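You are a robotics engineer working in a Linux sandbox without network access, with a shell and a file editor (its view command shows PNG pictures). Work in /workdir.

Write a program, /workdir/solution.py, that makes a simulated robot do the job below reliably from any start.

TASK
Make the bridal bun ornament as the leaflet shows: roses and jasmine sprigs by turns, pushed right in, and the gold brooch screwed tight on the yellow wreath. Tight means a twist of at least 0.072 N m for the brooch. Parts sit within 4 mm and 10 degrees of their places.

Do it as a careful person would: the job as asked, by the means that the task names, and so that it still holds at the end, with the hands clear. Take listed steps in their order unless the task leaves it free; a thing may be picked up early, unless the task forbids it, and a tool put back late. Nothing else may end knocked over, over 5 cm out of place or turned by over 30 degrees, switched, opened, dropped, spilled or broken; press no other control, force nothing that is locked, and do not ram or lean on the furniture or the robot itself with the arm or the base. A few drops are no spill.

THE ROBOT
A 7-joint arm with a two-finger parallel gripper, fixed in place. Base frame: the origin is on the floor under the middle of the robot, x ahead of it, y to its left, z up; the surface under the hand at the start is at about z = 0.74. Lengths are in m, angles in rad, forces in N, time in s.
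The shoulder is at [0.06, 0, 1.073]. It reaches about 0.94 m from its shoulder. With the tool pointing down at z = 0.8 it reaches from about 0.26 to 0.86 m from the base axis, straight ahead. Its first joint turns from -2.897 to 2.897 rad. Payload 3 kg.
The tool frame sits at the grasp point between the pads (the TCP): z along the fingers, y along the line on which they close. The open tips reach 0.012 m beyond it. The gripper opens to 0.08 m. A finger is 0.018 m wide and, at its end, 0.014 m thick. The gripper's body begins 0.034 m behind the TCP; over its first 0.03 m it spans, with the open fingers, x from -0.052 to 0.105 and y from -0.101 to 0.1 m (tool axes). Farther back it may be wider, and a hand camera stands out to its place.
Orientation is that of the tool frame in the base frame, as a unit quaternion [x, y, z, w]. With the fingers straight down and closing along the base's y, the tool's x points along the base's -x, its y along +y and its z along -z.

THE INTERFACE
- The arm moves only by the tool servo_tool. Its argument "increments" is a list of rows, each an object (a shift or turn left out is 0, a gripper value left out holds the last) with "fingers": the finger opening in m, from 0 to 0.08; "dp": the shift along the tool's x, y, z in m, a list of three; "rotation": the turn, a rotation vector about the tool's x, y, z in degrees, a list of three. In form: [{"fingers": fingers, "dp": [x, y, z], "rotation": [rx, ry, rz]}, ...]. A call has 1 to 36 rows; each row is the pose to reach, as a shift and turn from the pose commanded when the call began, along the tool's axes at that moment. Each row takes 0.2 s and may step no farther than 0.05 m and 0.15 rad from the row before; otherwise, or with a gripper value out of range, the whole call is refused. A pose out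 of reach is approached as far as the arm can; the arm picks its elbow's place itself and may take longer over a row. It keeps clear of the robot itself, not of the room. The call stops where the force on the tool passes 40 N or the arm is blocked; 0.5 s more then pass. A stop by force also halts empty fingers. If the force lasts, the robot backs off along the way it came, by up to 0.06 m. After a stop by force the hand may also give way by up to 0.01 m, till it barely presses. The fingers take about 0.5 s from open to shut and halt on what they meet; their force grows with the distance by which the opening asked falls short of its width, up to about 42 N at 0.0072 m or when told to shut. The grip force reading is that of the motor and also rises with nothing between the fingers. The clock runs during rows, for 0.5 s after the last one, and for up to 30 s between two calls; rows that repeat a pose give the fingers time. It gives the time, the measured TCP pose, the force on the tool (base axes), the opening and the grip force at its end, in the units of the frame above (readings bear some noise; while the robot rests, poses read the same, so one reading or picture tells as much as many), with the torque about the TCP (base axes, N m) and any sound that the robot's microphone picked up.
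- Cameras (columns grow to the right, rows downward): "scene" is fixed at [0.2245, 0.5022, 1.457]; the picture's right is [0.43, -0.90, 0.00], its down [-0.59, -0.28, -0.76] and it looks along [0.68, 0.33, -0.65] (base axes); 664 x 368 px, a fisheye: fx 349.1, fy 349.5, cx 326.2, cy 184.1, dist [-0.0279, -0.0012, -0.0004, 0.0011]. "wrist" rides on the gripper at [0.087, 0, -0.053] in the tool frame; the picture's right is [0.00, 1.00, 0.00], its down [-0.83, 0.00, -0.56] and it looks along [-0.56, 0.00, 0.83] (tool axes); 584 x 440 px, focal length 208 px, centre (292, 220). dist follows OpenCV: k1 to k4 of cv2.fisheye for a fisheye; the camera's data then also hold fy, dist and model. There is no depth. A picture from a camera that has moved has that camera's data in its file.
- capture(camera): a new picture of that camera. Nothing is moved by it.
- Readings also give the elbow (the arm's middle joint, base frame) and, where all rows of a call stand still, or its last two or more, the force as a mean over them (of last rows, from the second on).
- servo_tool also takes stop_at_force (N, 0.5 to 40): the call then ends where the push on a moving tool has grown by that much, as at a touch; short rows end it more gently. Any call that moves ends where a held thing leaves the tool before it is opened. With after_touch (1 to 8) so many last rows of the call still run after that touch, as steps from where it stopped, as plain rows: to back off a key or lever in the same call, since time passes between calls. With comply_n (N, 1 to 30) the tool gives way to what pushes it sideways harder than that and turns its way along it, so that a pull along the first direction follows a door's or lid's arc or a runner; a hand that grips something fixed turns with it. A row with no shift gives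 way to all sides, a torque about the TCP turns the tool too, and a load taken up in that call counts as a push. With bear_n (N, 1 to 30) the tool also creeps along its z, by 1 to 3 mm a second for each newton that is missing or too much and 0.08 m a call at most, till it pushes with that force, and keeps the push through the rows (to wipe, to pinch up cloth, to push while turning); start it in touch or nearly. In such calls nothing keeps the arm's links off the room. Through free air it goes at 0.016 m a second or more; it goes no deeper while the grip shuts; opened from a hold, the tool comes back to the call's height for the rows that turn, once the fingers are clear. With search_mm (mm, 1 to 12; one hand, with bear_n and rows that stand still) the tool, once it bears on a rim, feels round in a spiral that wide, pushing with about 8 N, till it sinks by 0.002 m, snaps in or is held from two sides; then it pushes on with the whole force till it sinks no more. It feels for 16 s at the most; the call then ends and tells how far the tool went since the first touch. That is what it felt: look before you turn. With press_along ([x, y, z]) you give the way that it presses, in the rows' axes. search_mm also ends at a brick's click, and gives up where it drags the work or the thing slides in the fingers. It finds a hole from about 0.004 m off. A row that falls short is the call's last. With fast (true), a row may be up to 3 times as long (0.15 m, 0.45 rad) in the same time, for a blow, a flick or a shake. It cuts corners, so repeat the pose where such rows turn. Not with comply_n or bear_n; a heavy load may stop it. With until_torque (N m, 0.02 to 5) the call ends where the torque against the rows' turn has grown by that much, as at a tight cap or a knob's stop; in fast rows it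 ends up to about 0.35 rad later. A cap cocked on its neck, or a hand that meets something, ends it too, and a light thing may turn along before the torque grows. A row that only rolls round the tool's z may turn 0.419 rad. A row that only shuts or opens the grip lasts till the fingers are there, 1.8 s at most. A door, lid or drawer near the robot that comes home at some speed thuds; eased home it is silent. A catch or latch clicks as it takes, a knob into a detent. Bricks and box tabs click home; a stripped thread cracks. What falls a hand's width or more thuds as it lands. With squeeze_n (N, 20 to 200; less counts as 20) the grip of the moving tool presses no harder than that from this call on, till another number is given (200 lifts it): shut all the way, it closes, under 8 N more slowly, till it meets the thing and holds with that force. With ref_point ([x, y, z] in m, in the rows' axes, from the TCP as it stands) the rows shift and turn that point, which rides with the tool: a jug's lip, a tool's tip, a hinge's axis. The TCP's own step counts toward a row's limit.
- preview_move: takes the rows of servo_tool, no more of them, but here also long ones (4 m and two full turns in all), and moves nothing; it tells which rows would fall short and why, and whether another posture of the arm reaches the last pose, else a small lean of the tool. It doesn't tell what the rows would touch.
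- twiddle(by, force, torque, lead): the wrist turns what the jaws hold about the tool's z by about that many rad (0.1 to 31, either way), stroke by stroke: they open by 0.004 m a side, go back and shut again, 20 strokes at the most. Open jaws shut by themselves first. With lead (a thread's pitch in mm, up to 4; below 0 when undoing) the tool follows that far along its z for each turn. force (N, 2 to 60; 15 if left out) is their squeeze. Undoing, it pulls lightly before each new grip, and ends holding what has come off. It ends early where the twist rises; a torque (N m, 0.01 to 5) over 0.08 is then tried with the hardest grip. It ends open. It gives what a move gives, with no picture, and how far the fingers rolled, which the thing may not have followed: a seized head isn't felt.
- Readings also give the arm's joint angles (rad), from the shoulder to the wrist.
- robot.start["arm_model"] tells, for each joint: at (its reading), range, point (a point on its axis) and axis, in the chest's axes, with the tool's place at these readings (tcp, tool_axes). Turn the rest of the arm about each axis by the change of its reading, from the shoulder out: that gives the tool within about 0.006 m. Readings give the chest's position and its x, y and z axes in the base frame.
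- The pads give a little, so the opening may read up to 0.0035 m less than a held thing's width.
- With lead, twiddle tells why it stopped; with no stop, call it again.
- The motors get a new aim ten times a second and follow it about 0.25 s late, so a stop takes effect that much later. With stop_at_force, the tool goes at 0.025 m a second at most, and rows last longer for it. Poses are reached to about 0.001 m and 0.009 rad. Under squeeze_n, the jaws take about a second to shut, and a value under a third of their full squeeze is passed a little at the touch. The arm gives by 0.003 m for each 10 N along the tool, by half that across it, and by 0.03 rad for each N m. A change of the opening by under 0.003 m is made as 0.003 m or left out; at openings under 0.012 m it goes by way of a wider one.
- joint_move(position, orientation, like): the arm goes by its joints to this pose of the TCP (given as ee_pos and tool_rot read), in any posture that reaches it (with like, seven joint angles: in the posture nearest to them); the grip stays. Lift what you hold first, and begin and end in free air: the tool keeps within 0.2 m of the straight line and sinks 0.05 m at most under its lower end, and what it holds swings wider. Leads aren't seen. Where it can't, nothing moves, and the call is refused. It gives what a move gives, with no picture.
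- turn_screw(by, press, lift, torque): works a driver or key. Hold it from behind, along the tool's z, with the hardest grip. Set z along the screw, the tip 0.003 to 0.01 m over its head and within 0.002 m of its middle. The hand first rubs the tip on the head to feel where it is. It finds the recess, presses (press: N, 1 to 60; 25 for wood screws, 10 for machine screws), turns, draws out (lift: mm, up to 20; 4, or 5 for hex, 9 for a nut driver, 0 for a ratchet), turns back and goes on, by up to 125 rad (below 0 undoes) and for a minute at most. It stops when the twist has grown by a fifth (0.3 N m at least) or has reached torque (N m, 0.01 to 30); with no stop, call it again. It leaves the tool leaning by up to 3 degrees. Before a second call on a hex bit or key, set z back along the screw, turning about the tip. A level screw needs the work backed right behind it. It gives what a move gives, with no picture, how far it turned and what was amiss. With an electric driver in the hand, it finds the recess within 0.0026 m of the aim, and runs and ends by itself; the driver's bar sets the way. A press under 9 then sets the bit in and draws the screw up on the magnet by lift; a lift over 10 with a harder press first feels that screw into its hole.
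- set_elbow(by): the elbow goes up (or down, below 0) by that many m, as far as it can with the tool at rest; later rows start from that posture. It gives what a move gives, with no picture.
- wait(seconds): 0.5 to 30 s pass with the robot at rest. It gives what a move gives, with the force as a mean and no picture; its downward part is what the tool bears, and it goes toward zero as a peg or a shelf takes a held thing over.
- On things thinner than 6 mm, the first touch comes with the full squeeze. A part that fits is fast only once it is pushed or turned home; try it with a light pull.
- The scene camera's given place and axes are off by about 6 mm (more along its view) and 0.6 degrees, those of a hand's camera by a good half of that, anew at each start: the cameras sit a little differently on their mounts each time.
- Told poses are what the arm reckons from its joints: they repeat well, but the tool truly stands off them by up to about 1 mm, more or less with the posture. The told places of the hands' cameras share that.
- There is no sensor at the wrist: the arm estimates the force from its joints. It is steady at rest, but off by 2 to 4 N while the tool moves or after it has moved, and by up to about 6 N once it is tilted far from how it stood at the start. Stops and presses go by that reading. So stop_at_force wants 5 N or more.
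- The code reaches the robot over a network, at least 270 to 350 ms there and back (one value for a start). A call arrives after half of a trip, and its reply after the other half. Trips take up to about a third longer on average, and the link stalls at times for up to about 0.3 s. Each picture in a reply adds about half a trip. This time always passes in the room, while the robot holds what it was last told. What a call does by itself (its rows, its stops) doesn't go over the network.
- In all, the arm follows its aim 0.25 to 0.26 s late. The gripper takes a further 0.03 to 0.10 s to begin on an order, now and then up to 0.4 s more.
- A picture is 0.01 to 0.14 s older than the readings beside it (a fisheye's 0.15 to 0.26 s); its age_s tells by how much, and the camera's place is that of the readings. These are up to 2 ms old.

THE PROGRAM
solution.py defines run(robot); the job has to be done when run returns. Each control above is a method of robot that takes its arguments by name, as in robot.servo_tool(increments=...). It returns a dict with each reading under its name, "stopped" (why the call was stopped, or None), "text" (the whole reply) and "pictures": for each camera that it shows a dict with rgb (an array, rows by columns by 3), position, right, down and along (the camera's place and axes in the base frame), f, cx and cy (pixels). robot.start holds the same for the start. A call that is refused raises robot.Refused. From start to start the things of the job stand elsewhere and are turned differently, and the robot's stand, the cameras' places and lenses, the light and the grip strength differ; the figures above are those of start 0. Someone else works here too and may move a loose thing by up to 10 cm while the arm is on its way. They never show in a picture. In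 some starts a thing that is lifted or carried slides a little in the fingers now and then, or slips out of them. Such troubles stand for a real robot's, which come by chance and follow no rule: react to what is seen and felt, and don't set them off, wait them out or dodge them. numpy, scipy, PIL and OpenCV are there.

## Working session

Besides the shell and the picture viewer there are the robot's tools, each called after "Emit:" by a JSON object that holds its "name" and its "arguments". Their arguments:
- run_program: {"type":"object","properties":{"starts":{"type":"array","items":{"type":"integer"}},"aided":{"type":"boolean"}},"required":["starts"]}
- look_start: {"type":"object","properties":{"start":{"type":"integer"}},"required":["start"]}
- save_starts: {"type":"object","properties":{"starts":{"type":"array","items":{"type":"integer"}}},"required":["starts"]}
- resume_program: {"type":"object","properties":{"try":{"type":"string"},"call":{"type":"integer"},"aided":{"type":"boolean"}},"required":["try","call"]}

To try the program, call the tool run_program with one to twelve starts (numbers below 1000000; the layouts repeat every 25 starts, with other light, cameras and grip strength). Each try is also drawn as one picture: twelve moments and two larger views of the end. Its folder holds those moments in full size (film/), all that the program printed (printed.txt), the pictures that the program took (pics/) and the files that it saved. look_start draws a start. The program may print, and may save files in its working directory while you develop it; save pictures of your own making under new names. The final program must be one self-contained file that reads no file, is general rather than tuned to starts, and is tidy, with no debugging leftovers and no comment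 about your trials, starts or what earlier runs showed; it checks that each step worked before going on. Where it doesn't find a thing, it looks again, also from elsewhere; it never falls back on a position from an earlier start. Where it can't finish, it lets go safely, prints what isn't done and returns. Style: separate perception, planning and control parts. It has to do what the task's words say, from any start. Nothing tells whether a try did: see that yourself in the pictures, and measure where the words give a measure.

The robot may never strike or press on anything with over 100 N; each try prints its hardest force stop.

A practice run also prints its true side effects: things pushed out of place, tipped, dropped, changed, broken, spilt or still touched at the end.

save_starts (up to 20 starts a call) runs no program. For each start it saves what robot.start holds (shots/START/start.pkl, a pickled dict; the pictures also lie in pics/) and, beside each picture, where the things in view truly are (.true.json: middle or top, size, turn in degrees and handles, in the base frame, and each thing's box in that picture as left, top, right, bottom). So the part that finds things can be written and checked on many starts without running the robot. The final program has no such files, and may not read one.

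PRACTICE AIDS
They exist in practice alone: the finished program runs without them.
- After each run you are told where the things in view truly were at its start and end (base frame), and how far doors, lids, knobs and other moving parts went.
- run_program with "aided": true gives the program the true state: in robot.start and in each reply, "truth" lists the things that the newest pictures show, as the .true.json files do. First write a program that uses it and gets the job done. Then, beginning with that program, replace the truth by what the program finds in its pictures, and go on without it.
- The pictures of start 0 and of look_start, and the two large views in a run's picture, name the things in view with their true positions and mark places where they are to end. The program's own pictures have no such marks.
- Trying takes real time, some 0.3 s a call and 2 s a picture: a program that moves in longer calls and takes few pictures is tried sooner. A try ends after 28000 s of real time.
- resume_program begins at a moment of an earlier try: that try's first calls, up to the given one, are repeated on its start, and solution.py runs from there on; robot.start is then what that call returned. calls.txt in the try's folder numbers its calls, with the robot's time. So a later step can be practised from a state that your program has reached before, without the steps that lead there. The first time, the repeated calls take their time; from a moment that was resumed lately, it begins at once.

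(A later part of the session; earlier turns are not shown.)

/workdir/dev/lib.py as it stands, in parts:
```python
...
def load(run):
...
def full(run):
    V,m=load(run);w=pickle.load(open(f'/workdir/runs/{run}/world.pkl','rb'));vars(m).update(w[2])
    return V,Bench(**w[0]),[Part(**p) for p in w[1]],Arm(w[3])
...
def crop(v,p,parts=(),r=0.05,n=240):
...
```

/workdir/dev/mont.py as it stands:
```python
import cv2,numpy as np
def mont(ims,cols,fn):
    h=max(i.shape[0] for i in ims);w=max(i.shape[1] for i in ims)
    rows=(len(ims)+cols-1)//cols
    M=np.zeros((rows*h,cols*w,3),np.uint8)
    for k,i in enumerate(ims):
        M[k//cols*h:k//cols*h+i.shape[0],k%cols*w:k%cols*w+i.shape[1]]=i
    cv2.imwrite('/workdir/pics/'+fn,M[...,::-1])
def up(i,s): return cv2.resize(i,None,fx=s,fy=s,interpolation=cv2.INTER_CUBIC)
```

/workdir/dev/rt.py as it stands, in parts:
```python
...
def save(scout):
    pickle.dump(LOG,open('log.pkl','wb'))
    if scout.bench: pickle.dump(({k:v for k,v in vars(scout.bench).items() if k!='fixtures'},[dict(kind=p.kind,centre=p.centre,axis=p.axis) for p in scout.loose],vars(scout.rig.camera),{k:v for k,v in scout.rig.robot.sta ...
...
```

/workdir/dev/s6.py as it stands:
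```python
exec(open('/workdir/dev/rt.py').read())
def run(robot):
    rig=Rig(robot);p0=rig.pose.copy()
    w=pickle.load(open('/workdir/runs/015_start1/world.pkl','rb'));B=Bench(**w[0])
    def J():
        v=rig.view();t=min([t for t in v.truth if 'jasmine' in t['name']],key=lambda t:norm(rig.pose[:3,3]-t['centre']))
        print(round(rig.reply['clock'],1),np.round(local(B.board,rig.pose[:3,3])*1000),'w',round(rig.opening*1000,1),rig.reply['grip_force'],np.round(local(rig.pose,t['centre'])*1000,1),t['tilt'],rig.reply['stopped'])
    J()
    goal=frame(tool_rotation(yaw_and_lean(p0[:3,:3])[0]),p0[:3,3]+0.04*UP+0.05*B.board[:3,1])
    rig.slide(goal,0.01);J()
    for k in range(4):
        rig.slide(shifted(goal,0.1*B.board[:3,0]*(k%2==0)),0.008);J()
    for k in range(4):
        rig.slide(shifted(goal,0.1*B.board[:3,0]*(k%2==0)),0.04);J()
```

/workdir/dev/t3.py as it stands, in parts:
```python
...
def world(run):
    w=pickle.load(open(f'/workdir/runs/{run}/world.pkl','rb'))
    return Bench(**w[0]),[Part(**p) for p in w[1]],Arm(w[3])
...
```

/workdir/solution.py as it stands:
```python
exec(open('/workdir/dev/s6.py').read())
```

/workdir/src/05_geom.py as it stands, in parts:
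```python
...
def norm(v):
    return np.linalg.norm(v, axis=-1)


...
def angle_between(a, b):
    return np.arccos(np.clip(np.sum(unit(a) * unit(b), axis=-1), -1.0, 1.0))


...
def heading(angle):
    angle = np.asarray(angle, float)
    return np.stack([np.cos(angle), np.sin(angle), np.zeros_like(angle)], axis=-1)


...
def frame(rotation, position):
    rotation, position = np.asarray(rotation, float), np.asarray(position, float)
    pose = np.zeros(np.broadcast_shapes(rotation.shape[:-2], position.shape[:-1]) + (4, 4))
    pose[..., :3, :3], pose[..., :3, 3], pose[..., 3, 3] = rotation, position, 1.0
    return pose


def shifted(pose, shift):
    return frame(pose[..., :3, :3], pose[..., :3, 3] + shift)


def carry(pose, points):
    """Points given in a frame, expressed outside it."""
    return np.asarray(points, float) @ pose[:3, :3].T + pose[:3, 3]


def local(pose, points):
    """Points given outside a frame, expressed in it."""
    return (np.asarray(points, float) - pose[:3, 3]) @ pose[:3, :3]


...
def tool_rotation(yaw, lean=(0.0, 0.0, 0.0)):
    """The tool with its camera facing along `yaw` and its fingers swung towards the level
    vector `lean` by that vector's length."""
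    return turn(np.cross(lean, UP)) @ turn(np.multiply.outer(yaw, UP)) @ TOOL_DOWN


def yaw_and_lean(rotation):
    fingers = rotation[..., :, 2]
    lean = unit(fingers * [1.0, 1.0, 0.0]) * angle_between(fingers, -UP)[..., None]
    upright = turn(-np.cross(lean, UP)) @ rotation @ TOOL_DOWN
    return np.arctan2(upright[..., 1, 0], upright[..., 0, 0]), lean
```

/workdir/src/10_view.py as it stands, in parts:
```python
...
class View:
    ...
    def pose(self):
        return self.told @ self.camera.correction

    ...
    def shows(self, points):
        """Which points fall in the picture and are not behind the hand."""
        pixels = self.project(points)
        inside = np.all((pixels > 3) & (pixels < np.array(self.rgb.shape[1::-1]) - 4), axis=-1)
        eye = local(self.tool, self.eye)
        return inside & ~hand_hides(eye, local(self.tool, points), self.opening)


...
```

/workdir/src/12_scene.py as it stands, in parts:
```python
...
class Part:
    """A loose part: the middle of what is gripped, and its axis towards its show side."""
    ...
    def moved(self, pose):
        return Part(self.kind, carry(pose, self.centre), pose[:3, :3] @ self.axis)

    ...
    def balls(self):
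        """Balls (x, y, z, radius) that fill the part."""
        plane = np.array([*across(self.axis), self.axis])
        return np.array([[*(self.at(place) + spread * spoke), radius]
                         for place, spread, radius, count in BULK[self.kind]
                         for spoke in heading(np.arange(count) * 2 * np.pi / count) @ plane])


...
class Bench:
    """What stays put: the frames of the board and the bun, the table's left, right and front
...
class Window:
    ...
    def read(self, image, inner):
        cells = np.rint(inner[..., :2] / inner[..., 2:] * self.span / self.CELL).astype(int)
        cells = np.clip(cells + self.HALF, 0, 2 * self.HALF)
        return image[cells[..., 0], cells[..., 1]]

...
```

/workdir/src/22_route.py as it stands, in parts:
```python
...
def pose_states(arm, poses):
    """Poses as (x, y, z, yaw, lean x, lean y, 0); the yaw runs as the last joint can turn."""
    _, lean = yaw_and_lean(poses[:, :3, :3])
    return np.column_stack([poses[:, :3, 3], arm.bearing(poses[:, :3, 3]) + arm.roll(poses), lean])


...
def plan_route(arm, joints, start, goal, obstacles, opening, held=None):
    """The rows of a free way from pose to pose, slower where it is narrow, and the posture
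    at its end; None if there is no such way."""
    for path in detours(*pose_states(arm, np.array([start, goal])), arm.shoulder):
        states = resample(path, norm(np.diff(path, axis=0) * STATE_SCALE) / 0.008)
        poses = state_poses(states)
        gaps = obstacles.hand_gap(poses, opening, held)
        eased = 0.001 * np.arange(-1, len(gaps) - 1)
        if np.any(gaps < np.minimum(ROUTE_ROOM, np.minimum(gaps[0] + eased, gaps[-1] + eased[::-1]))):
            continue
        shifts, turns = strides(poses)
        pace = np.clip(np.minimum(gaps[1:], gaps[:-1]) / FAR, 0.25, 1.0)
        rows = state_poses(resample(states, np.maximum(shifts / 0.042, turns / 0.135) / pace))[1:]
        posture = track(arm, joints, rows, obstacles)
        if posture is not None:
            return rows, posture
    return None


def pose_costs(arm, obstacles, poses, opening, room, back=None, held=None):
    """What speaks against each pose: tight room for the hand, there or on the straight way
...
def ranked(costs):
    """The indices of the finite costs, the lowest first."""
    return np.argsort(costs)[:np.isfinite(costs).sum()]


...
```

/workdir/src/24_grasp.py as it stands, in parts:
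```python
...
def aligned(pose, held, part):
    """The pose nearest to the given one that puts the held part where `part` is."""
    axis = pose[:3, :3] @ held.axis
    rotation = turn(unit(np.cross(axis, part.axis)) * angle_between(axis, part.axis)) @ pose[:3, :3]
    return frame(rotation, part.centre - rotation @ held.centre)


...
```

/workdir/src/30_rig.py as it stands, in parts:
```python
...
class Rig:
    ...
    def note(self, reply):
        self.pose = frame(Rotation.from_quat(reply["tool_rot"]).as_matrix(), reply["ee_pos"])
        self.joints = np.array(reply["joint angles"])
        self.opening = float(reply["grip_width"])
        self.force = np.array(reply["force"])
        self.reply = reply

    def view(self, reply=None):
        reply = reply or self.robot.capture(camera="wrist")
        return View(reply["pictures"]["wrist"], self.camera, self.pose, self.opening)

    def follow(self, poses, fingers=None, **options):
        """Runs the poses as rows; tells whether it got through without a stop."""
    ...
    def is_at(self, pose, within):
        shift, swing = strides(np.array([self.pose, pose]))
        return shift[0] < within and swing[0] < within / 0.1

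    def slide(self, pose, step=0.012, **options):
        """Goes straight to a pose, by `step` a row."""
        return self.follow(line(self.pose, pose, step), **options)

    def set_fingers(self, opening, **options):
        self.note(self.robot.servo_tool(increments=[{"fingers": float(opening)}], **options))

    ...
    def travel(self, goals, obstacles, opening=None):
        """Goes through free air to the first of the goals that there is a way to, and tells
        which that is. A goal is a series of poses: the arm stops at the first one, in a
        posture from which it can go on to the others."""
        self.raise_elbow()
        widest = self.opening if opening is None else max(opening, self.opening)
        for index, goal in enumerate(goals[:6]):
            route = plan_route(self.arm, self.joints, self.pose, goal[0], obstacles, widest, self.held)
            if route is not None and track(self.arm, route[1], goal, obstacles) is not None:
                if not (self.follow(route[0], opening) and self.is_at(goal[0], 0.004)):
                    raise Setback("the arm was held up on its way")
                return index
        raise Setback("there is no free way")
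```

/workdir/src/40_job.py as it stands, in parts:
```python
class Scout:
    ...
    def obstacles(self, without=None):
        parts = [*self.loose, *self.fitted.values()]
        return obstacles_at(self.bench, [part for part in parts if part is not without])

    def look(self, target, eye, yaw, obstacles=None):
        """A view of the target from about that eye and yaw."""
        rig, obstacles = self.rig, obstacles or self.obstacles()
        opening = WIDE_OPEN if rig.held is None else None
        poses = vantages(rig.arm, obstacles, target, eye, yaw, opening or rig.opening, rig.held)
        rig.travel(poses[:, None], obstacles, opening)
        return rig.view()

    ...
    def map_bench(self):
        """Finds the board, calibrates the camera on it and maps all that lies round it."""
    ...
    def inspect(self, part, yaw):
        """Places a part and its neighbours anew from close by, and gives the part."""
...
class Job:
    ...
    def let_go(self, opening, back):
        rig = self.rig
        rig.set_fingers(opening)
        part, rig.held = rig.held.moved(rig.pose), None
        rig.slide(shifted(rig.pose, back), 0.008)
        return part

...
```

Emit:
{"name": "resume_program", "arguments": {"try": "015_start1", "call": 175, "aided": true}}

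```text
start 1: the program ran to its end; ended at 360 s after 19 calls; force stops 0; side effects: juda rose5 broken; juda jasmine4 is still touched; picture: runs/017_start1/film.png
truly, at the start (base frame, m): rose pin middle [0.725, 0.285, 0.753], turned 166.0 degrees; jasmine sprig middle [0.475, 0.407, 0.765], turned 52.0 degrees; rose pin middle [0.327, 0.72, 0.778], turned -44.0 degrees; jasmine sprig middle [0.511, 0.662, 0.766], turned 54.0 degrees; rose pin middle [0.275, 0.433, 0.766], turned 154.0 degrees; jasmine sprig middle [0.297, 0.725, 0.765], turned -54.0 degrees; rose pin middle [0.416, 0.322, 0.756], turned -95.0 degrees; jasmine sprig middle [0.355, 0.344, 0.749], turned -171.0 degrees; rose pin middle [0.342, 0.39, 0.749], turned 79.0 degrees; jasmine sprig middle [0.507, 0.306, 0.765], turned -161.0 degrees; crown wreath middle [0.213, 0.704, 0.768], turned -45.0 degrees; brooch middle [0.598, 0.318, 0.771], turned 135.0 degrees
truly, at the end (base frame, m): rose pin middle [0.407, 0.562, 0.81], turned -61.0 degrees; jasmine sprig middle [0.475, 0.407, 0.765], turned 52.0 degrees; rose pin middle [0.327, 0.72, 0.778], turned -44.0 degrees; jasmine sprig middle [0.511, 0.662, 0.766], turned 54.0 degrees; rose pin middle [0.456, 0.537, 0.81], turned 116.0 degrees; jasmine sprig middle [0.297, 0.725, 0.765], turned -54.0 degrees; rose pin middle [0.369, 0.523, 0.81], turned 43.0 degrees; jasmine sprig middle [0.39, 0.378, 0.83], turned -169.0 degrees; rose pin middle [0.394, 0.475, 0.809], turned 6.0 degrees; jasmine sprig middle [0.507, 0.306, 0.765], turned -161.0 degrees; crown wreath middle [0.213, 0.704, 0.768], turned -45.0 degrees; brooch middle [0.598, 0.318, 0.771], turned 135.0 degrees; bun pad middle [0.414, 0.516, 0.793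], turned -45.0 degrees; bun board middle [0.407, 0.509, 0.759], turned -45.0 degrees; bun ornament leaflet middle [0.603, 0.736, 0.873], turned -55.0 degrees
334.4 [  91. -165.   50.] w 20.7 4.1 [-13.3  -0.3  12.1] 72 None
337.1 [  91. -115.   91.] w 20.4 3.1 [-13.2  -1.1  11.1] 62 None
340.9 [ 191. -114.   90.] w 20.4 3.4 [-12.7  -0.8  11.4] 62 None
344.8 [  91. -116.   90.] w 20.4 3.7 [-13.4  -0.5  11.5] 62 None
348.6 [ 191. -115.   90.] w 20.4 2.9 [-13.4  -0.9  11.6] 62 None
352.4 [  91. -115.   90.] w 20.4 3.0 [-12.8  -0.7  11.6] 62 None
354.3 [ 191. -115.   90.] w 20.4 2.9 [-12.8  -0.4  10.7] 62 None
356.1 [  90. -114.   90.] w 20.4 3.5 [-12.4  -0.8  11.8] 62 None
357.9 [ 192. -116.   90.] w 20.4 3.1 [-12.6  -0.2  11.4] 62 None
359.8 [  91. -114.   90.] w 20.4 3.1 [-13.5  -0.3  11.5] 62 None
```

```bash
cd /workdir && cat > /tmp/a.py <<'E'
exec(open('/workdir/dev/lib.py').read())
ims=[]
for kind in ('wreath','brooch'):
    c=[]
    for run in ('013_start1','014_start1','012_start4'):
        V,B,P,arm=full(run)
        p=[p for p in P if p.kind==kind][0]
        t=[t for v in V for t in v.truth if kind in t['name']][0];print(t,p.centre)
        for v in V:
            if v.shows(p.balls[:,:3]).all(): c.append((norm(v.eye-p.centre),np.degrees(angle_between(v.eye-p.centre,UP)),v,p))
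    c.sort(key=lambda x:x[0]/ (1+x[1]/60))
    print([(round(a,3),round(b)) for a,b,_,_ in c[:4]])
    ims+=[crop(v,p.centre,[p],r=0.04,n=360) for _,_,v,p in c[:4]]
mont(ims,4,'a.png')
E
python /tmp/a.py; ls runs; ls pics | head -80
```

```text
{'name': 'crown wreath', 'centre': [0.213, 0.704, 0.768], 'size': [0.057, 0.057, 0.012], 'yaw': -45.0, 'tilt': 0, 'foot_top_z': [0.762, 0.773]} [0.2119 0.7042 0.7717]
{'name': 'crown wreath', 'centre': [0.213, 0.704, 0.768], 'size': [0.057, 0.057, 0.012], 'yaw': -45.0, 'tilt': 0, 'foot_top_z': [0.762, 0.773]} [0.212  0.7041 0.7719]
{'name': 'crown wreath', 'centre': [0.248, 0.739, 0.768], 'size': [0.057, 0.057, 0.012], 'yaw': -45.0, 'tilt': 0, 'foot_top_z': [0.762, 0.773]} [0.2522 0.7455 0.7745]
[(np.float64(0.183), 45), (np.float64(0.194), 49), (np.float64(0.207), 52), (np.float64(0.208), 52)]
{'name': 'brooch', 'centre': [0.598, 0.318, 0.771], 'size': [0.032, 0.032, 0.019], 'yaw': 135.0, 'tilt': 0, 'foot_top_z': [0.762, 0.781]} [0.5977 0.3194 0.7771]
{'name': 'brooch', 'centre': [0.598, 0.318, 0.771], 'size': [0.032, 0.032, 0.019], 'yaw': 135.0, 'tilt': 0, 'foot_top_z': [0.762, 0.781]} [0.5979 0.3195 0.777 ]
{'name': 'brooch', 'centre': [0.634, 0.354, 0.771], 'size': [0.032, 0.032, 0.019], 'yaw': 135.0, 'tilt': 0, 'foot_top_z': [0.762, 0.781]} [0.6333 0.3557 0.7798]
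[(np.float64(0.124), 69), (np.float64(0.146), 53), (np.float64(0.146), 52), (np.float64(0.167), 65)]
002_start1
004_start0
005_start5
006_start9
007_start11
008_start0
008_start1
008_start2
008_start3
008_start4
008_start5
008_start6
008_start7
009_start0
010_start10
010_start11
010_start12
010_start13
010_start14
010_start15
010_start16
010_start8
010_start9
011_start17
011_start18
011_start19
011_start20
011_start21
011_start22
011_start23
011_start24
012_start4
013_start1
014_start1
015_start1
016_start1
017_start1
a.png
leaf.png
m1.png
m2.png
scenes.png
wrists.png
```

View /workdir/pics/a.png

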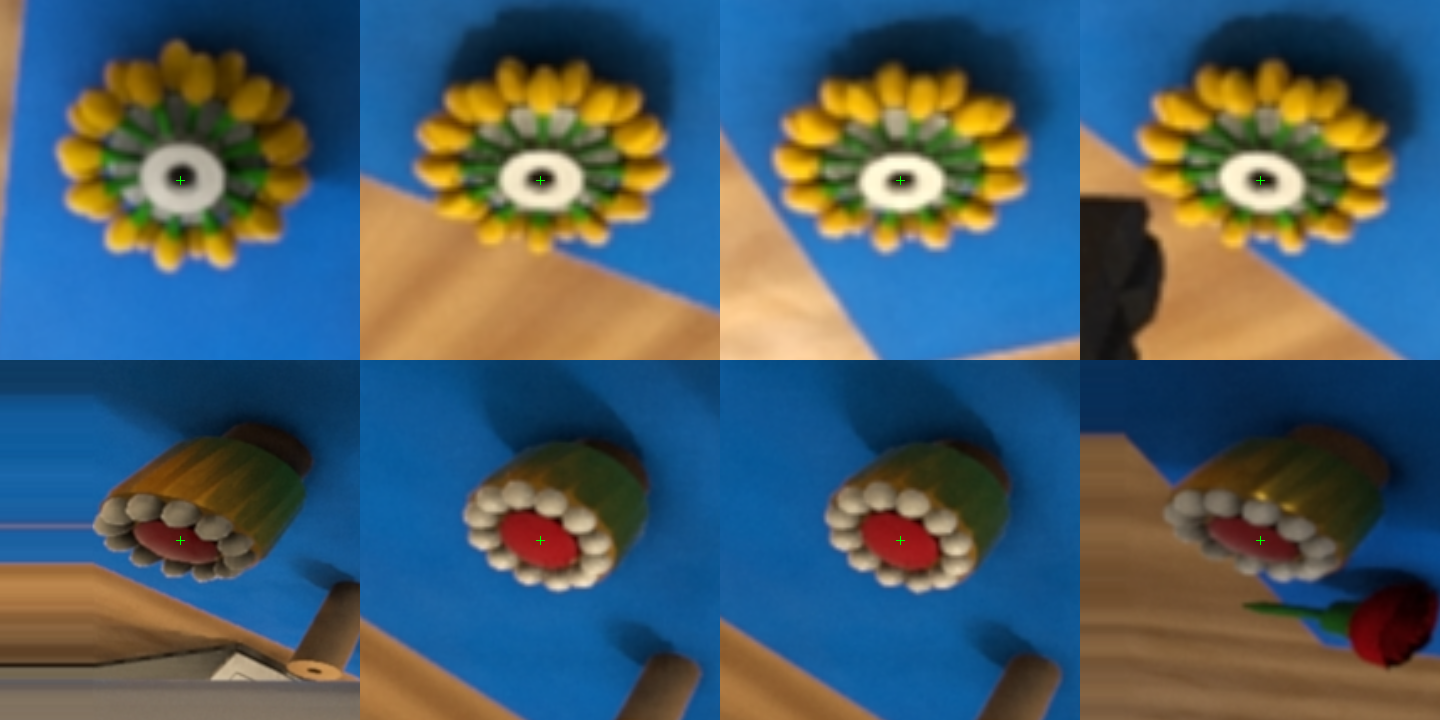

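View /workdir/pics/leaf.png

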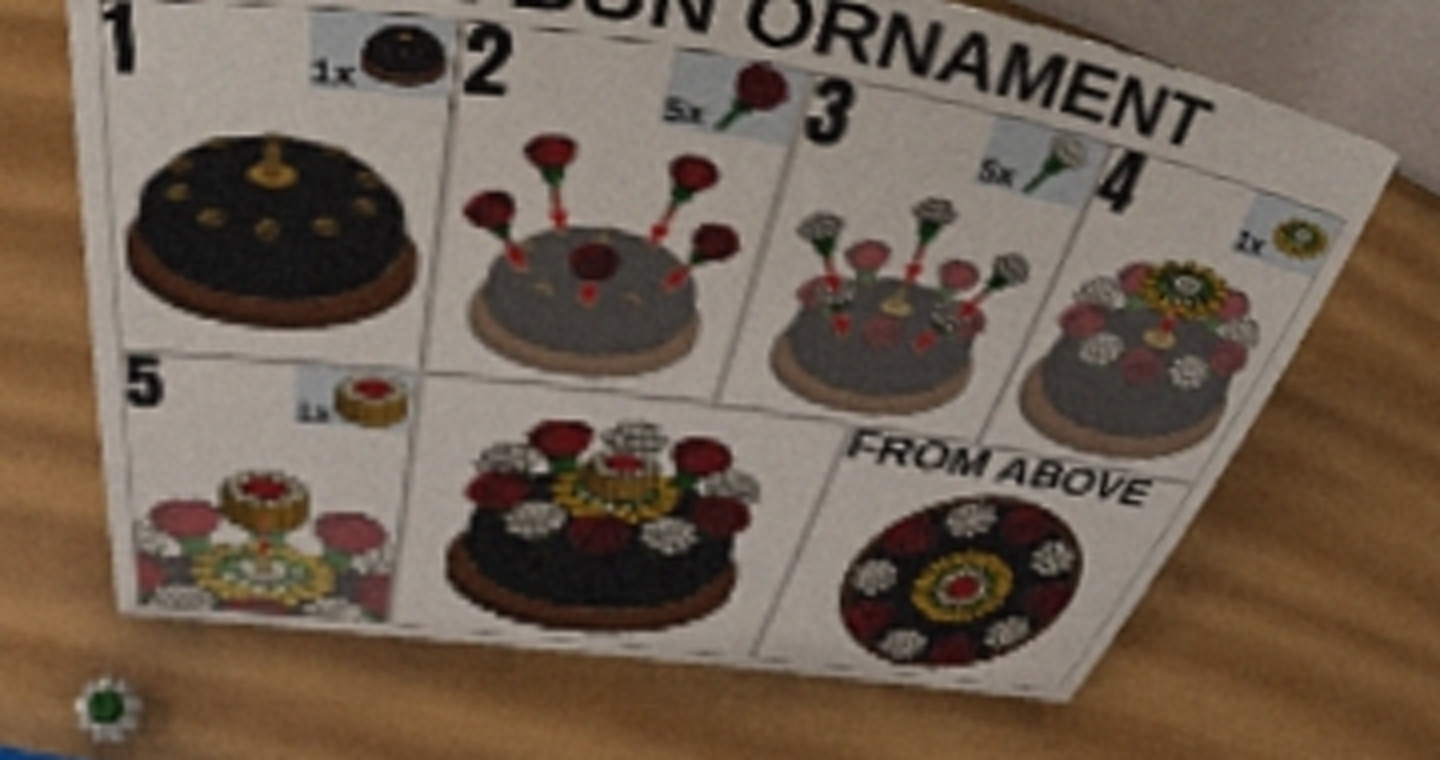

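```bash
cd /workdir && cat > dev/s7.py <<'E'
exec(open('/workdir/dev/rt.py').read())
def run(robot):
    j=Job(robot);s=j.scout;rig=j.rig
    def J(tag,kind):
        v=rig.view();t=[t for t in v.truth if kind in t['name']];B=s.bench
        r=rig.reply;extra=[l for l in r.get('text','').split('\n') if l.split(':')[0] not in r and l.strip()]
        print(tag,'v',v.n,'tcp',np.round(local(B.bun,rig.pose[:3,3])*1000,1),'F',np.round(rig.force),'w',round(rig.opening*1000,1),r['grip_force'],t and (np.round(local(B.bun,t[0]['centre'])*1000,1),t[0]['tilt'],t[0]['yaw']),(r['stopped'] or '')[:70],extra or '')
    def above(p,z,opening):
        poses=frame(tool_rotation(np.radians(np.arange(0,360,15)),np.zeros((24,3))),p+z*UP)
        c=pose_costs(rig.arm,s.obstacles(),poses,opening,(0.002,0.02))
        c+=0.2*np.abs(pose_states(rig.arm,poses)[:,3]-pose_states(rig.arm,rig.pose[None])[0,3])
        poses=poses[ranked(c)]
        return poses[rig.travel(poses[:,None],s.obstacles(),None if rig.held else opening)]
    try:
        s.map_bench();B=s.bench;fy=np.arctan2(B.board[1,1],B.board[0,1])
        p=s.inspect([p for p in s.loose if p.kind=='wreath'][0],fy);print(local(B.board,p.centre))
        s.look(p.centre,p.centre+0.05*UP-0.09*heading(fy),fy+np.pi)
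        P=above(p.centre,0.04,0.026);J('over','wreath')
        rig.slide(shifted(P,-0.025*UP),0.005)
        rig.slide(shifted(P,-0.04*UP),0.0007,stop_at_force=5);J('touch','wreath')
        rig.slide(shifted(rig.pose,0.0015*UP),0.001)
        rig.set_fingers(0.016);J('grip16','wreath')
        if rig.reply['grip_force']<3: rig.set_fingers(0.013);J('grip13','wreath')
        h=p.moved(np.linalg.inv(rig.pose));rig.held=replace(h,centre=h.centre*[1,0,1]);s.loose.remove(p)
        rig.slide(P,0.008);J('lifted','wreath')
        top=B.bun[:3,3]+POST_HEIGHT*UP
        P=above(top,0.04,0.018);J('over post','wreath')
        rig.slide(aligned(P,rig.held,Part('wreath',top+0.015*UP,UP)),0.003);J('near','wreath')
        rig.slide(aligned(P,rig.held,Part('wreath',top-0.007*UP,UP)),0.001,stop_at_force=5);J('down','wreath')
        j.let_go(0.028,0.04*UP);J('let go','wreath')
        p=s.inspect([p for p in s.loose if p.kind=='brooch'][0],fy);print(local(B.board,p.centre))
        s.look(p.centre,p.centre+0.05*UP-0.09*heading(fy),fy+np.pi)
        P=above(p.centre,0.04,0.045);J('over','brooch')
        rig.slide(shifted(P,-0.041*UP),0.004,stop_at_force=6)
        rig.set_fingers(0.028);J('grip28','brooch')
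        h=p.moved(np.linalg.inv(rig.pose));rig.held=replace(h,centre=h.centre*[1,0,1]);s.loose.remove(p)
        rig.slide(P,0.008);J('lifted','brooch')
        P=above(top,0.04,0.03);J('over post','brooch')
        rig.slide(aligned(P,rig.held,Part('brooch',top+0.021*UP,UP)),0.003);J('near','brooch')
        rig.slide(aligned(P,rig.held,Part('brooch',top+0.008*UP,UP)),0.0007,stop_at_force=5);J('down','brooch')
        for k in range(3):
            rig.note(robot.twiddle(by=3.14,force=15,torque=0.06,lead=1.5));J('tw','brooch');print({k:v for k,v in rig.reply.items() if k not in robot.start},rig.reply['wrist_torque'])
    finally: save(s)
E
echo "exec(open('/workdir/dev/s7.py').read())" > solution.py
```

```text
(no output)
```

Emit:
{"name": "run_program", "arguments": {"starts": [1], "aided": true}}

```text
start 1: the program crashed; ended at 54 s after 20 calls; force stops 0; side effects: none; picture: runs/018_start1/film.png
truly, at the start (base frame, m): rose pin middle [0.725, 0.285, 0.753], turned 166.0 degrees; jasmine sprig middle [0.475, 0.407, 0.765], turned 52.0 degrees; rose pin middle [0.327, 0.72, 0.778], turned -44.0 degrees; jasmine sprig middle [0.511, 0.662, 0.766], turned 54.0 degrees; rose pin middle [0.275, 0.433, 0.766], turned 154.0 degrees; jasmine sprig middle [0.297, 0.725, 0.765], turned -54.0 degrees; rose pin middle [0.416, 0.322, 0.756], turned -95.0 degrees; jasmine sprig middle [0.355, 0.344, 0.749], turned -171.0 degrees; rose pin middle [0.342, 0.39, 0.749], turned 79.0 degrees; jasmine sprig middle [0.507, 0.306, 0.765], turned -161.0 degrees; crown wreath middle [0.213, 0.704, 0.768], turned -45.0 degrees; brooch middle [0.598, 0.318, 0.771], turned 135.0 degrees
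truly, at the end (base frame, m): rose pin middle [0.725, 0.285, 0.753], turned 166.0 degrees; jasmine sprig middle [0.475, 0.407, 0.765], turned 52.0 degrees; rose pin middle [0.327, 0.72, 0.778], turned -44.0 degrees; jasmine sprig middle [0.511, 0.662, 0.766], turned 54.0 degrees; rose pin middle [0.275, 0.433, 0.766], turned 154.0 degrees; jasmine sprig middle [0.297, 0.725, 0.765], turned -54.0 degrees; rose pin middle [0.416, 0.322, 0.756], turned -95.0 degrees; jasmine sprig middle [0.355, 0.344, 0.749], turned -171.0 degrees; rose pin middle [0.342, 0.39, 0.749], turned 79.0 degrees; jasmine sprig middle [0.507, 0.306, 0.765], turned -161.0 degrees; crown wreath middle [0.213, 0.704, 0.768], turned -45.0 degrees; brooch middle [0.598, 0.318, 0.771], turned 135.0 degrees; bun pad middle [0.414, 0.516, 0.793], turned -45.0 degrees; bun board middle [0.407, 0.509, 0.759], turned -45.0 degrees; bun ornament leaflet middle [0.603, 0.736, 0.873], turned -55.0 degrees; silk kerchief middle [0.215, 1.005, 0.765], its own corners [[0.152, 0.915, 0.804], [0.085, 1.011, 0.74], [0.341, 1.077, 0.741], [0.338, 0.953, 0.776]], 27% lying open
Traceback (most recent call last):
  File "<string>", line 16, in run
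  File "/workdir/src/40_job.py", line 81, in inspect
    views = self.close_ups(part.centre, yaw)
  File "/workdir/src/40_job.py", line 77, in close_ups
    return [self.look(target, eye, yaw) for eye in eyes]
            ~~~~~~~~~^^^^^^^^^^^^^^^^^^
  File "/workdir/src/40_job.py", line 19, in look
    rig.travel(poses[:, None], obstacles, opening)
    ~~~~~~~~~~^^^^^^^^^^^^^^^^^^^^^^^^^^^^^^^^^^^^
  File "/workdir/src/30_rig.py", line 75, in travel
    raise Setback("the arm was held up on its way")
<run_path>.Setback: the arm was held up on its way
```

```bash
cd /workdir && tail -4 runs/018_start1/dbg.txt | cut -c1-600
```

```text
27.0 raise_elbow w79.9 F[ 2 -2 -1]   
30.2 tour w79.9 F[3 0 0] err [ 1.9 -1.2  0.7] 0.3  
  view 9 tour 
54.2 close_ups w79.9 F[ 2 -1  1] err [ 3.7  1.  -2.3] 0.6  
```

```bash
cd /workdir && python - <<'E'
s=open('src/22_route.py').read()
s=s.replace("pace = np.clip(np.minimum(gaps[1:], gaps[:-1]) / FAR, 0.25, 1.0)","pace = np.clip(np.min([gaps[1:], gaps[:-1], 8 * eased[:0:-1]], 0) / FAR, 0.2, 1.0)")
open('src/22_route.py','w').write(s)
s=open('src/30_rig.py').read()
s=s.replace("if not (self.follow(route[0], opening) and self.is_at(goal[0], 0.004)):","if not self.follow(route[0], opening):")
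open('src/30_rig.py','w').write(s)
E
```

```text
(no output)
```

Emit:
{"name": "run_program", "arguments": {"starts": [1], "aided": true}}

```text
start 1: the program ran to its end; ended at 178 s after 71 calls; force stops 0; side effects: none; picture: runs/019_start1/film.png
truly, at the start (base frame, m): rose pin middle [0.725, 0.285, 0.753], turned 166.0 degrees; jasmine sprig middle [0.475, 0.407, 0.765], turned 52.0 degrees; rose pin middle [0.327, 0.72, 0.778], turned -44.0 degrees; jasmine sprig middle [0.511, 0.662, 0.766], turned 54.0 degrees; rose pin middle [0.275, 0.433, 0.766], turned 154.0 degrees; jasmine sprig middle [0.297, 0.725, 0.765], turned -54.0 degrees; rose pin middle [0.416, 0.322, 0.756], turned -95.0 degrees; jasmine sprig middle [0.355, 0.344, 0.749], turned -171.0 degrees; rose pin middle [0.342, 0.39, 0.749], turned 79.0 degrees; jasmine sprig middle [0.507, 0.306, 0.765], turned -161.0 degrees; crown wreath middle [0.213, 0.704, 0.768], turned -45.0 degrees; brooch middle [0.598, 0.318, 0.771], turned 135.0 degrees
truly, at the end (base frame, m): rose pin middle [0.725, 0.285, 0.753], turned 166.0 degrees; jasmine sprig middle [0.475, 0.407, 0.765], turned 52.0 degrees; rose pin middle [0.327, 0.72, 0.778], turned -44.0 degrees; jasmine sprig middle [0.511, 0.662, 0.766], turned 54.0 degrees; rose pin middle [0.275, 0.433, 0.766], turned 154.0 degrees; jasmine sprig middle [0.297, 0.725, 0.765], turned -54.0 degrees; rose pin middle [0.342, 0.39, 0.749], turned 78.0 degrees; jasmine sprig middle [0.507, 0.306, 0.765], turned -161.0 degrees; crown wreath middle [0.213, 0.704, 0.768], turned -46.0 degrees; brooch middle [0.411, 0.515, 0.84], turned -45.0 degrees; bun pad middle [0.411, 0.515, 0.793], turned -46.0 degrees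; bun board middle [0.407, 0.509, 0.759], turned -45.0 degrees; bun ornament leaflet middle [0.603, 0.736, 0.873], turned -55.0 degrees
[-0.2746 -0.0002  0.0204]
over v 13 tcp [-274.3  -10.1   61.1] F [ 1. -2. -1.] w 25.8 0.1 (array([-273.9,   -9.3,   17.3]), 0, -45.0)  
touch v 14 tcp [-274.4  -10.6   33.9] F [-0. -1. -0.] w 25.8 0.1 (array([-273.9,   -9.3,   17.3]), 0, -47.0) stopped in row 3: the force on the tool changed by as much as was aske 
grip16 v 15 tcp [-274.2  -10.7   36.2] F [ 2. -2.  2.] w 16.0 0.1 (array([-273.9,   -9.3,   17.3]), 0, -46.0)  
grip13 v 16 tcp [-274.1  -10.8   36.1] F [ 2. -2.  2.] w 12.9 0.1 (array([-273.9,   -9.3,   17.3]), 0, -46.0)  
lifted v 17 tcp [-274.5   -9.6   59.8] F [ 0. -2.  0.] w 12.9 0.1 (array([-273.9,   -9.3,   17.3]), 0, -46.0)  
over post v 18 tcp [  0.2   1.  121.5] F [ 2. -3.  0.] w 12.9 0.2 (array([-273.9,   -9.3,   17.3]), 0, -46.0)  
near v 19 tcp [ -0.1  -0.2 112.4] F [ 1.  1. -2.] w 12.9 0.1 (array([-273.9,   -9.3,   17.3]), 0, -46.0)  
down v 20 tcp [ 0.1 -0.7 90.9] F [ 2. -1. -1.] w 12.9 0.2 (array([-273.9,   -9.3,   17.3]), 0, -46.0)  
let go v 21 tcp [  0.8  -0.9 130.8] F [ 0. -2. -2.] w 27.9 0.0 (array([-273.9,   -9.3,   17.3]), 0, -46.0)  
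[0.2702 0.0001 0.0254]
over v 25 tcp [270.3  -9.3  64.9] F [ 0. -1. -1.] w 44.5 0.1 (array([271.3, -10.5,  20.3]), 0, 135.0)  
grip28 v 26 tcp [270.1  -9.5  24.4] F [ 1. -2.  1.] w 30.6 21.8 (array([272. ,  -9.8,  20.3]), 0, 135.0)  
lifted v 27 tcp [269.8  -9.8  65.7] F [ 3. -2. -1.] w 30.6 21.5 (array([271.3, -10.5,  62.3]), 0, 135.0)  
over post v 28 tcp [  0.3  -1.2 120.5] F [ 2. -3.  0.] w 30.6 20.7 (array([  1.9,  -1.1, 116.3]), 1, 135.0)  
near v 29 tcp [ -0.3  -0.2 102.3] F [ 1. -2.  1.] w 30.6 20.7 (array([ 1.1, -0.4, 98.3]), 0, 135.0)  
down v 30 tcp [-0.5 -0.4 94.7] F [-2. -2. -2.] w 30.6 21.6 (array([ 1.1, -0.4, 91.3]), 0, 135.0) stopped in row 12: the force on the tool changed by as much as was ask 
tw v 31 tcp [ 0.  -1.1 94.1] F [ 2. -2.  0.] w 47.6 0.0 (array([ 1.1, -0.4, 90.3]), 0, -45.0)  
{'mean force': [1.51, -2.54, 0.22], 'fingers rolled': 3.142, 'strokes': 3} [0.37, 0.14, 0.03]
tw v 32 tcp [ 0.2 -2.5 93.7] F [ 1. -1. -1.] w 47.6 0.0 (array([ 1.1, -1.8, 90.3]), 0, 135.0)  
{'mean force': [1.22, -1.31, -0.97], 'fingers rolled': 3.142, 'strokes': 3} [0.25, -0.01, 0.06]
tw v 33 tcp [ 0.  -3.3 93.2] F [ 2. -3.  0.] w 47.6 0.0 (array([-0.3, -3.2, 89.3]), 0, -45.0)  
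{'mean force': [1.44, -2.76, -0.3], 'fingers rolled': 3.142, 'strokes': 3} [0.48, 0.04, 0.07]
```

```bash
cd /workdir && sed -n 20,32p runs/019_start1/calls.txt; sed -n 20,32p runs/019_start1/dbg.txt | cut -c1-100; cat >> dev/rt.py <<'E'
def resumed(robot,run):
    w=pickle.load(open(f'/workdir/runs/{run}/world.pkl','rb'))
    for k,v in w[3].items(): robot.start.setdefault(k,v)
    j=Job(robot);j.scout.bench=Bench(**w[0]);j.scout.loose=[Part(**p) for p in w[1]];vars(j.rig.camera).update(w[2])
    return j
E
python - <<'E'
s=open('dev/s7.py').read()
s=s.replace("j=Job(robot);","j=resumed(robot,'019_start1');")
a=s.index("        s.map_bench()");b=s.index("        h=p.moved")
s=s[:a]+'''        B=s.bench;fy=np.arctan2(B.board[1,1],B.board[0,1]);p=Part('wreath',carry(B.board,[-0.2746,-0.0002,0.0215]),UP);s.loose+=[p,Part('brooch',carry(B.board,[0.27,0,0.027]),UP)]
        P=above(p.centre,0.04,0.07);J('over','wreath')
        rig.slide(shifted(P,-0.036*UP),0.004,stop_at_force=6)
        for w in (0.058,0.054,0.050,0.046):
            rig.set_fingers(w);J(f'grip{w}','wreath')
            if rig.reply['grip_force']>3: break
'''+s[b:]
s=s.replace("P=above(top,0.04,0.018)","P=above(top,0.04,0.056)").replace("top+0.015*UP","top+0.016*UP").replace("top-0.007*UP","top+0.005*UP").replace("j.let_go(0.028","j.let_go(0.06")
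s=s.replace("        s.look(p.centre,p.centre+0.05*UP-0.09*heading(fy),fy+np.pi)\n","").replace("-0.041*UP","-0.037*UP").replace("range(3)","range(4)").replace("by=3.14,force=15,torque=0.06,lead=1.5","by=15,force=15,torque=0.09,lead=1.0")
open('dev/s7.py','w').write(s)
E
```

```text
20 57.0 s servo_tool
21 57.3 s capture
22 59.4 s servo_tool
23 59.6 s capture
24 63.3 s servo_tool
25 63.6 s capture
26 66.1 s servo_tool
27 66.4 s capture
28 68.5 s servo_tool
29 70.1 s servo_tool
30 70.4 s capture
31 71.7 s servo_tool
32 72.9 s servo_tool
34.5 tour w79.9 F[ 2 -2  0] err [-1.3  0.9 -1.8] 0.4  
  view 9 tour 
57.0 close_ups w79.9 F[ 1 -2  1] err [-0.5  0.5 -2.3] 0.5  
  view 10 close_ups 
59.4 close_ups w79.9 F[ 2 -2  1] err [-0.2  0.4  0.1] 0.2  
  view 11 close_ups 
63.3 run w79.9 F[ 1 -2  0] err [ 0.5 -0.   0.3] 0.5  
  view 12 run 
66.1 above w25.8 F[ 1 -2 -1] err [0.  0.2 0.6] 0.3  
  view 13 J 
68.5 run w25.8 F[0 0 0] err [-0.3 -0.  -0.2] 0.3  
70.1 run w25.8 F[ 0 -1  0] err [-0.2 -0.1 13.4] 0.3 stopped in row 3: the force on the tool changed 
  view 14 J 
```

Emit:
{"name": "resume_program", "arguments": {"try": "019_start1", "call": 27, "aided": true}}

```text
start 1: the program ran to its end; ended at 293 s after 45 calls; force stops 0; side effects: none; picture: runs/020_start1/film.png
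truly, at the start (base frame, m): rose pin middle [0.725, 0.285, 0.753], turned 166.0 degrees; jasmine sprig middle [0.475, 0.407, 0.765], turned 52.0 degrees; rose pin middle [0.327, 0.72, 0.778], turned -44.0 degrees; jasmine sprig middle [0.511, 0.662, 0.766], turned 54.0 degrees; rose pin middle [0.275, 0.433, 0.766], turned 154.0 degrees; jasmine sprig middle [0.297, 0.725, 0.765], turned -54.0 degrees; rose pin middle [0.416, 0.322, 0.756], turned -95.0 degrees; jasmine sprig middle [0.355, 0.344, 0.749], turned -171.0 degrees; rose pin middle [0.342, 0.39, 0.749], turned 79.0 degrees; jasmine sprig middle [0.507, 0.306, 0.765], turned -161.0 degrees; crown wreath middle [0.213, 0.704, 0.768], turned -45.0 degrees; brooch middle [0.598, 0.318, 0.771], turned 135.0 degrees
truly, at the end (base frame, m): rose pin middle [0.725, 0.285, 0.753], turned 166.0 degrees; jasmine sprig middle [0.475, 0.407, 0.765], turned 52.0 degrees; rose pin middle [0.327, 0.72, 0.778], turned -44.0 degrees; jasmine sprig middle [0.511, 0.662, 0.766], turned 54.0 degrees; jasmine sprig middle [0.297, 0.725, 0.765], turned -54.0 degrees; rose pin middle [0.416, 0.322, 0.756], turned -95.0 degrees; jasmine sprig middle [0.507, 0.306, 0.765], turned -161.0 degrees; crown wreath middle [0.415, 0.512, 0.821], turned -58.0 degrees; brooch middle [0.416, 0.513, 0.836], turned 76.0 degrees; bun pad middle [0.416, 0.513, 0.793], turned -58.0 degrees; bun board middle [0.407, 0.509, 0.759], turned -45.0 degrees; bun ornament leaflet middle [0.603, 0.736, 0.873], turned -55.0 degrees
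[-274.8  -10.    25.7] F [-0. -3.  1.] w 58.1 0.1 (array([-273.9,   -9.3,   17.3]), 0, -45.0)  
grip0.054 v 2 tcp [-274.8   -9.9   26. ] F [-0. -3.  1.] w 54.7 2.0 (array([-273.9,   -9.3,   17.3]), 0, -45.0)  
grip0.05 v 3 tcp [-274.3  -10.1   26. ] F [ 2. -2.  2.] w 50.7 3.1 (array([-273.2,  -10. ,   17.3]), 0, -45.0)  
lifted v 4 tcp [-274.5  -10.1   27.3] F [ 1. -2.  2.] w 50.0 1.5 (array([-273.2,  -10. ,   18.3]), 0, -45.0) stopped in row 1: the held thing left the tool; the commanded pose is  
over post v 5 tcp [  0.    0.1 122.2] F [ 1. -1. -2.] w 50.0 1.2 (array([  1.1,  -0.4, 113.3]), 0, -45.0)  
near v 6 tcp [ -0.3  -0.  102.2] F [ 2. -2. -0.] w 50.0 1.5 (array([ 1.1, -0.4, 93.3]), 0, -45.0)  
down v 7 tcp [ 0.6  0.1 91.3] F [ 1. -2. -0.] w 50.0 1.6 (array([ 1.9,  0.3, 82.3]), 0, -45.0)  
let go v 8 tcp [ -0.1  -0.1 130.8] F [ 0. -2. -1.] w 59.8 0.1 (array([ 1.9,  0.3, 70.3]), 0, -45.0)  
[ 0.2702 -0.0003  0.0259]
over v 11 tcp [269.7 -10.2  65.7] F [ 1. -1.  0.] w 44.9 0.1 (array([271.3, -10.5,  20.3]), 0, 135.0)  
grip28 v 12 tcp [271.3 -10.1  29.3] F [-0. -2.  0.] w 31.3 21.6 (array([272. ,  -9.8,  20.3]), 0, 135.0)  
lifted v 13 tcp [270.8 -10.   65.7] F [ 0. -1. -0.] w 31.3 21.2 (array([271.3, -10.5,  56.3]), 0, 135.0)  
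over post v 14 tcp [ -0.5   0.3 121.7] F [-2. -2. -0.] w 31.3 21.0 (array([  0.4,   0.3, 112.3]), 0, 135.0)  
near v 15 tcp [ -0.8   0.4 106.4] F [ 1. -1.  2.] w 31.3 20.5 (array([ 0.4,  0.3, 97.3]), 0, 135.0)  
down v 16 tcp [ 0.5  0.1 99.9] F [ 2. -2.  1.] w 31.3 21.4 (array([ 1.9,  0.3, 91.3]), 0, 135.0) stopped in row 10: the force on the tool changed by as much as was ask 
tw v 17 tcp [ 2.1  0.1 96.1] F [ 2. -1.  0.] w 48.3 0.1 (array([ 3.3,  0.3, 88.3]), 0, -5.0)  
{'mean force': [2.29, -1.08, 0.21], 'fingers rolled': 14.992, 'strokes': 7} [0.21, 0.3, -0.09]
tw v 18 tcp [ 3.  -1.5 93.6] F [ 0. -2. -0.] w 48.3 0.0 (array([ 4.7, -1.1, 86.3]), 0, -144.0)  
{'mean force': [0.65, -1.63, -0.29], 'fingers rolled': 14.992, 'strokes': 6} [0.48, -0.05, 0.03]
tw v 19 tcp [ 3.5 -1.6 92.2] F [ 2. -1.  1.] w 48.3 0.1 (array([ 4.7, -1.1, 85.3]), 0, 112.0) the twist at the wrist rose to the torque asked for 
{'mean force': [1.92, -0.98, 0.81], 'fingers rolled': 7.994, 'strokes': 5} [0.31, 0.02, 0.0]
tw v 20 tcp [ 3.6 -1.6 92. ] F [ 0. -3.  1.] w 48.3 0.1 (array([ 4.7, -1.1, 85.3]), 0, 76.0) the twist at the wrist rose to the torque asked for 
{'mean force': [0.03, -2.78, 0.97], 'fingers rolled': 0.367, 'strokes': 2} [0.69, 0.05, -0.1]
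```

```bash
cd /workdir && tail -9 runs/020_start1/calls.txt; cat > dev/s8.py <<'E'
exec(open('/workdir/dev/rt.py').read())
def run(robot):
    j=resumed(robot,'019_start1');s=j.scout;rig=j.rig
    def J(tag):
        v=rig.view();B=s.bench;T={t['name']:t for t in v.truth}
        r=rig.reply
        print(tag,'yaw',round(np.degrees(yaw_and_lean(rig.pose[:3,:3])[0])),'tcp',np.round(local(B.bun,rig.pose[:3,3])*1000,1),'T',r['wrist_torque'][2],'w',round(rig.opening*1000,1),r['grip_force'],[(n,T[n]['yaw']) for n in ('brooch','bun pad','crown wreath')],(r['stopped'] or '')[:90],r.get('fingers rolled'))
    J('start')
    rig.note(robot.twiddle(by=15,force=15,torque=0.075,lead=1.0));J('tw');print(rig.reply['text'])
    rig.set_fingers(0.0);J('grip')
    for tq in (0.05,0.08,0.1,0.12,0.15,0.2):
        rig.note(robot.servo_tool(increments=[{'rotation':[0,0,1.0*k]} for k in range(1,21)],until_torque=tq));J(tq)
    rig.note(robot.wait(seconds=1));J('wait')
    rig.set_fingers(0.045);J('open')
E
echo "exec(open('/workdir/dev/s8.py').read())" > solution.py
```

```text
64 115.4 s capture
65 176.4 s twiddle
66 176.7 s capture
67 233.9 s twiddle
68 234.2 s capture
69 279.7 s twiddle
70 280.0 s capture
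71 292.1 s twiddle
72 292.4 s capture
```

Emit:
{"name": "resume_program", "arguments": {"try": "020_start1", "call": 68, "aided": true}}

```text
start 1: the program ran to its end; ended at 304 s after 21 calls; force stops 0; side effects: none; picture: runs/021_start1/film.png
truly, at the start (base frame, m): rose pin middle [0.725, 0.285, 0.753], turned 166.0 degrees; jasmine sprig middle [0.475, 0.407, 0.765], turned 52.0 degrees; rose pin middle [0.327, 0.72, 0.778], turned -44.0 degrees; jasmine sprig middle [0.511, 0.662, 0.766], turned 54.0 degrees; rose pin middle [0.275, 0.433, 0.766], turned 154.0 degrees; jasmine sprig middle [0.297, 0.725, 0.765], turned -54.0 degrees; rose pin middle [0.416, 0.322, 0.756], turned -95.0 degrees; jasmine sprig middle [0.355, 0.344, 0.749], turned -171.0 degrees; rose pin middle [0.342, 0.39, 0.749], turned 79.0 degrees; jasmine sprig middle [0.507, 0.306, 0.765], turned -161.0 degrees; crown wreath middle [0.213, 0.704, 0.768], turned -45.0 degrees; brooch middle [0.598, 0.318, 0.771], turned 135.0 degrees
truly, at the end (base frame, m): rose pin middle [0.725, 0.285, 0.753], turned 166.0 degrees; jasmine sprig middle [0.475, 0.407, 0.765], turned 52.0 degrees; rose pin middle [0.327, 0.72, 0.778], turned -44.0 degrees; jasmine sprig middle [0.511, 0.662, 0.766], turned 54.0 degrees; rose pin middle [0.275, 0.433, 0.766], turned 154.0 degrees; jasmine sprig middle [0.297, 0.725, 0.765], turned -54.0 degrees; jasmine sprig middle [0.507, 0.306, 0.765], turned -161.0 degrees; crown wreath middle [0.413, 0.513, 0.821], turned -55.0 degrees; brooch middle [0.414, 0.513, 0.836], turned 96.0 degrees; bun pad middle [0.414, 0.513, 0.793], turned -54.0 degrees; bun board middle [0.407, 0.509, 0.759], turned -45.0 degrees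; bun ornament leaflet middle [0.603, 0.736, 0.873], turned -55.0 degrees
start yaw -55 tcp [ 1.4 -1.1 92.9] T 0.08 w 48.3 0.1 [('brooch', -145.0), ('bun pad', -51.0), ('crown wreath', -51.0)]  None
tw yaw 94 tcp [ 1.3 -2.5 91.3] T 0.01 w 48.3 0.0 [('brooch', 125.0), ('bun pad', -54.0), ('crown wreath', -54.0)] the twist at the wrist rose to the torque asked for 7.854
clock: 281.5
ee_pos: [0.4126, 0.5144, 0.842]
tool_rot: [0.732, -0.681, 0.008, -0.001]
force: [0.5, 0.4, 0.0]
mean force: [0.5, 0.44, -0.07]
wrist_torque: [0.13, -0.05, 0.01]
grip_width: 0.0483
grip_force: 0.0
joint angles: [0.759, 0.557, 0.222, 1.929, -0.211, 0.677, -0.529]
elbow: [0.2181, 0.1751, 1.2989]
chest position: [0.0, -0.0001, 1.0732]
chest axes: [[1.0, 0.0, 0.0], [0.0, 1.0, 0.0], [0.0, 0.0, 1.0]]
fingers rolled: 7.854
strokes: 5
stopped: the twist at the wrist rose to the torque asked for
grip yaw 94 tcp [ 1.2 -2.4 91.3] T 0.0 w 31.3 22.0 [('brooch', 125.0), ('bun pad', -54.0), ('crown wreath', -54.0)]  None
0.05 yaw 93 tcp [ 1.2 -2.4 91.3] T 0.0 w 31.3 21.4 [('brooch', 123.0), ('bun pad', -54.0), ('crown wreath', -54.0)] stopped in row 3: the torque grew by the amount asked; the commanded pose is now the measu None
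0.08 yaw 89 tcp [ 1.3 -2.5 91.3] T 0.05 w 31.3 21.9 [('brooch', 120.0), ('bun pad', -54.0), ('crown wreath', -54.0)] stopped in row 5: the torque grew by the amount asked; the commanded pose is now the measu None
0.1 yaw 84 tcp [ 1.4 -2.4 91.3] T -0.01 w 31.3 22.0 [('brooch', 115.0), ('bun pad', -54.0), ('crown wreath', -54.0)] stopped in row 6: the torque grew by the amount asked; the commanded pose is now the measu None
0.12 yaw 81 tcp [ 1.4 -2.4 91.2] T -0.09 w 31.3 22.0 [('brooch', 111.0), ('bun pad', -54.0), ('crown wreath', -54.0)] stopped in row 6: the torque grew by the amount asked; the commanded pose is now the measu None
0.15 yaw 79 tcp [ 1.4 -2.4 91.2] T 0.06 w 31.3 21.4 [('brooch', 109.0), ('bun pad', -54.0), ('crown wreath', -54.0)] stopped in row 3: the torque grew by the amount asked; the commanded pose is now the measu None
0.2 yaw 65 tcp [ 1.4 -2.3 91.1] T 0.0 w 31.3 22.2 [('brooch', 96.0), ('bun pad', -54.0), ('crown wreath', -55.0)] stopped in row 16: the torque grew by the amount asked; the commanded pose is now the meas None
wait yaw 65 tcp [ 1.5 -2.4 91.1] T 0.06 w 31.3 21.9 [('brooch', 96.0), ('bun pad', -54.0), ('crown wreath', -55.0)]  None
open yaw 65 tcp [ 1.4 -2.3 91.1] T 0.07 w 45.6 0.1 [('brooch', 96.0), ('bun pad', -54.0), ('crown wreath', -55.0)]  None
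```

```bash
cd /workdir && python - <<'E'
s=open('dev/s8.py').read()
a=s.index("    rig.note(robot.twiddle")
s=s[:a]+'''    def T(n=16):
        x=[robot.wait(seconds=0.5)['wrist_torque'][2] for _ in range(n)];return f'{np.mean(x):.3f}+-{np.std(x):.3f}'
    rig.note(robot.twiddle(by=6.5,force=15,torque=0.3,lead=1.0));J('tw')
    rig.set_fingers(0.0);J('grip '+T())
    for k in range(14):
        rig.note(robot.servo_tool(increments=[{'rotation':[0,0,3.0*k]} for k in range(1,6)]))
        x={k:v for k,v in rig.reply.items() if k not in robot.start}
        J(T()+str(x))
    rig.set_fingers(0.045);J('open '+T(30))
'''
open('dev/s8.py','w').write(s)
E
```

```text
(no output)
```

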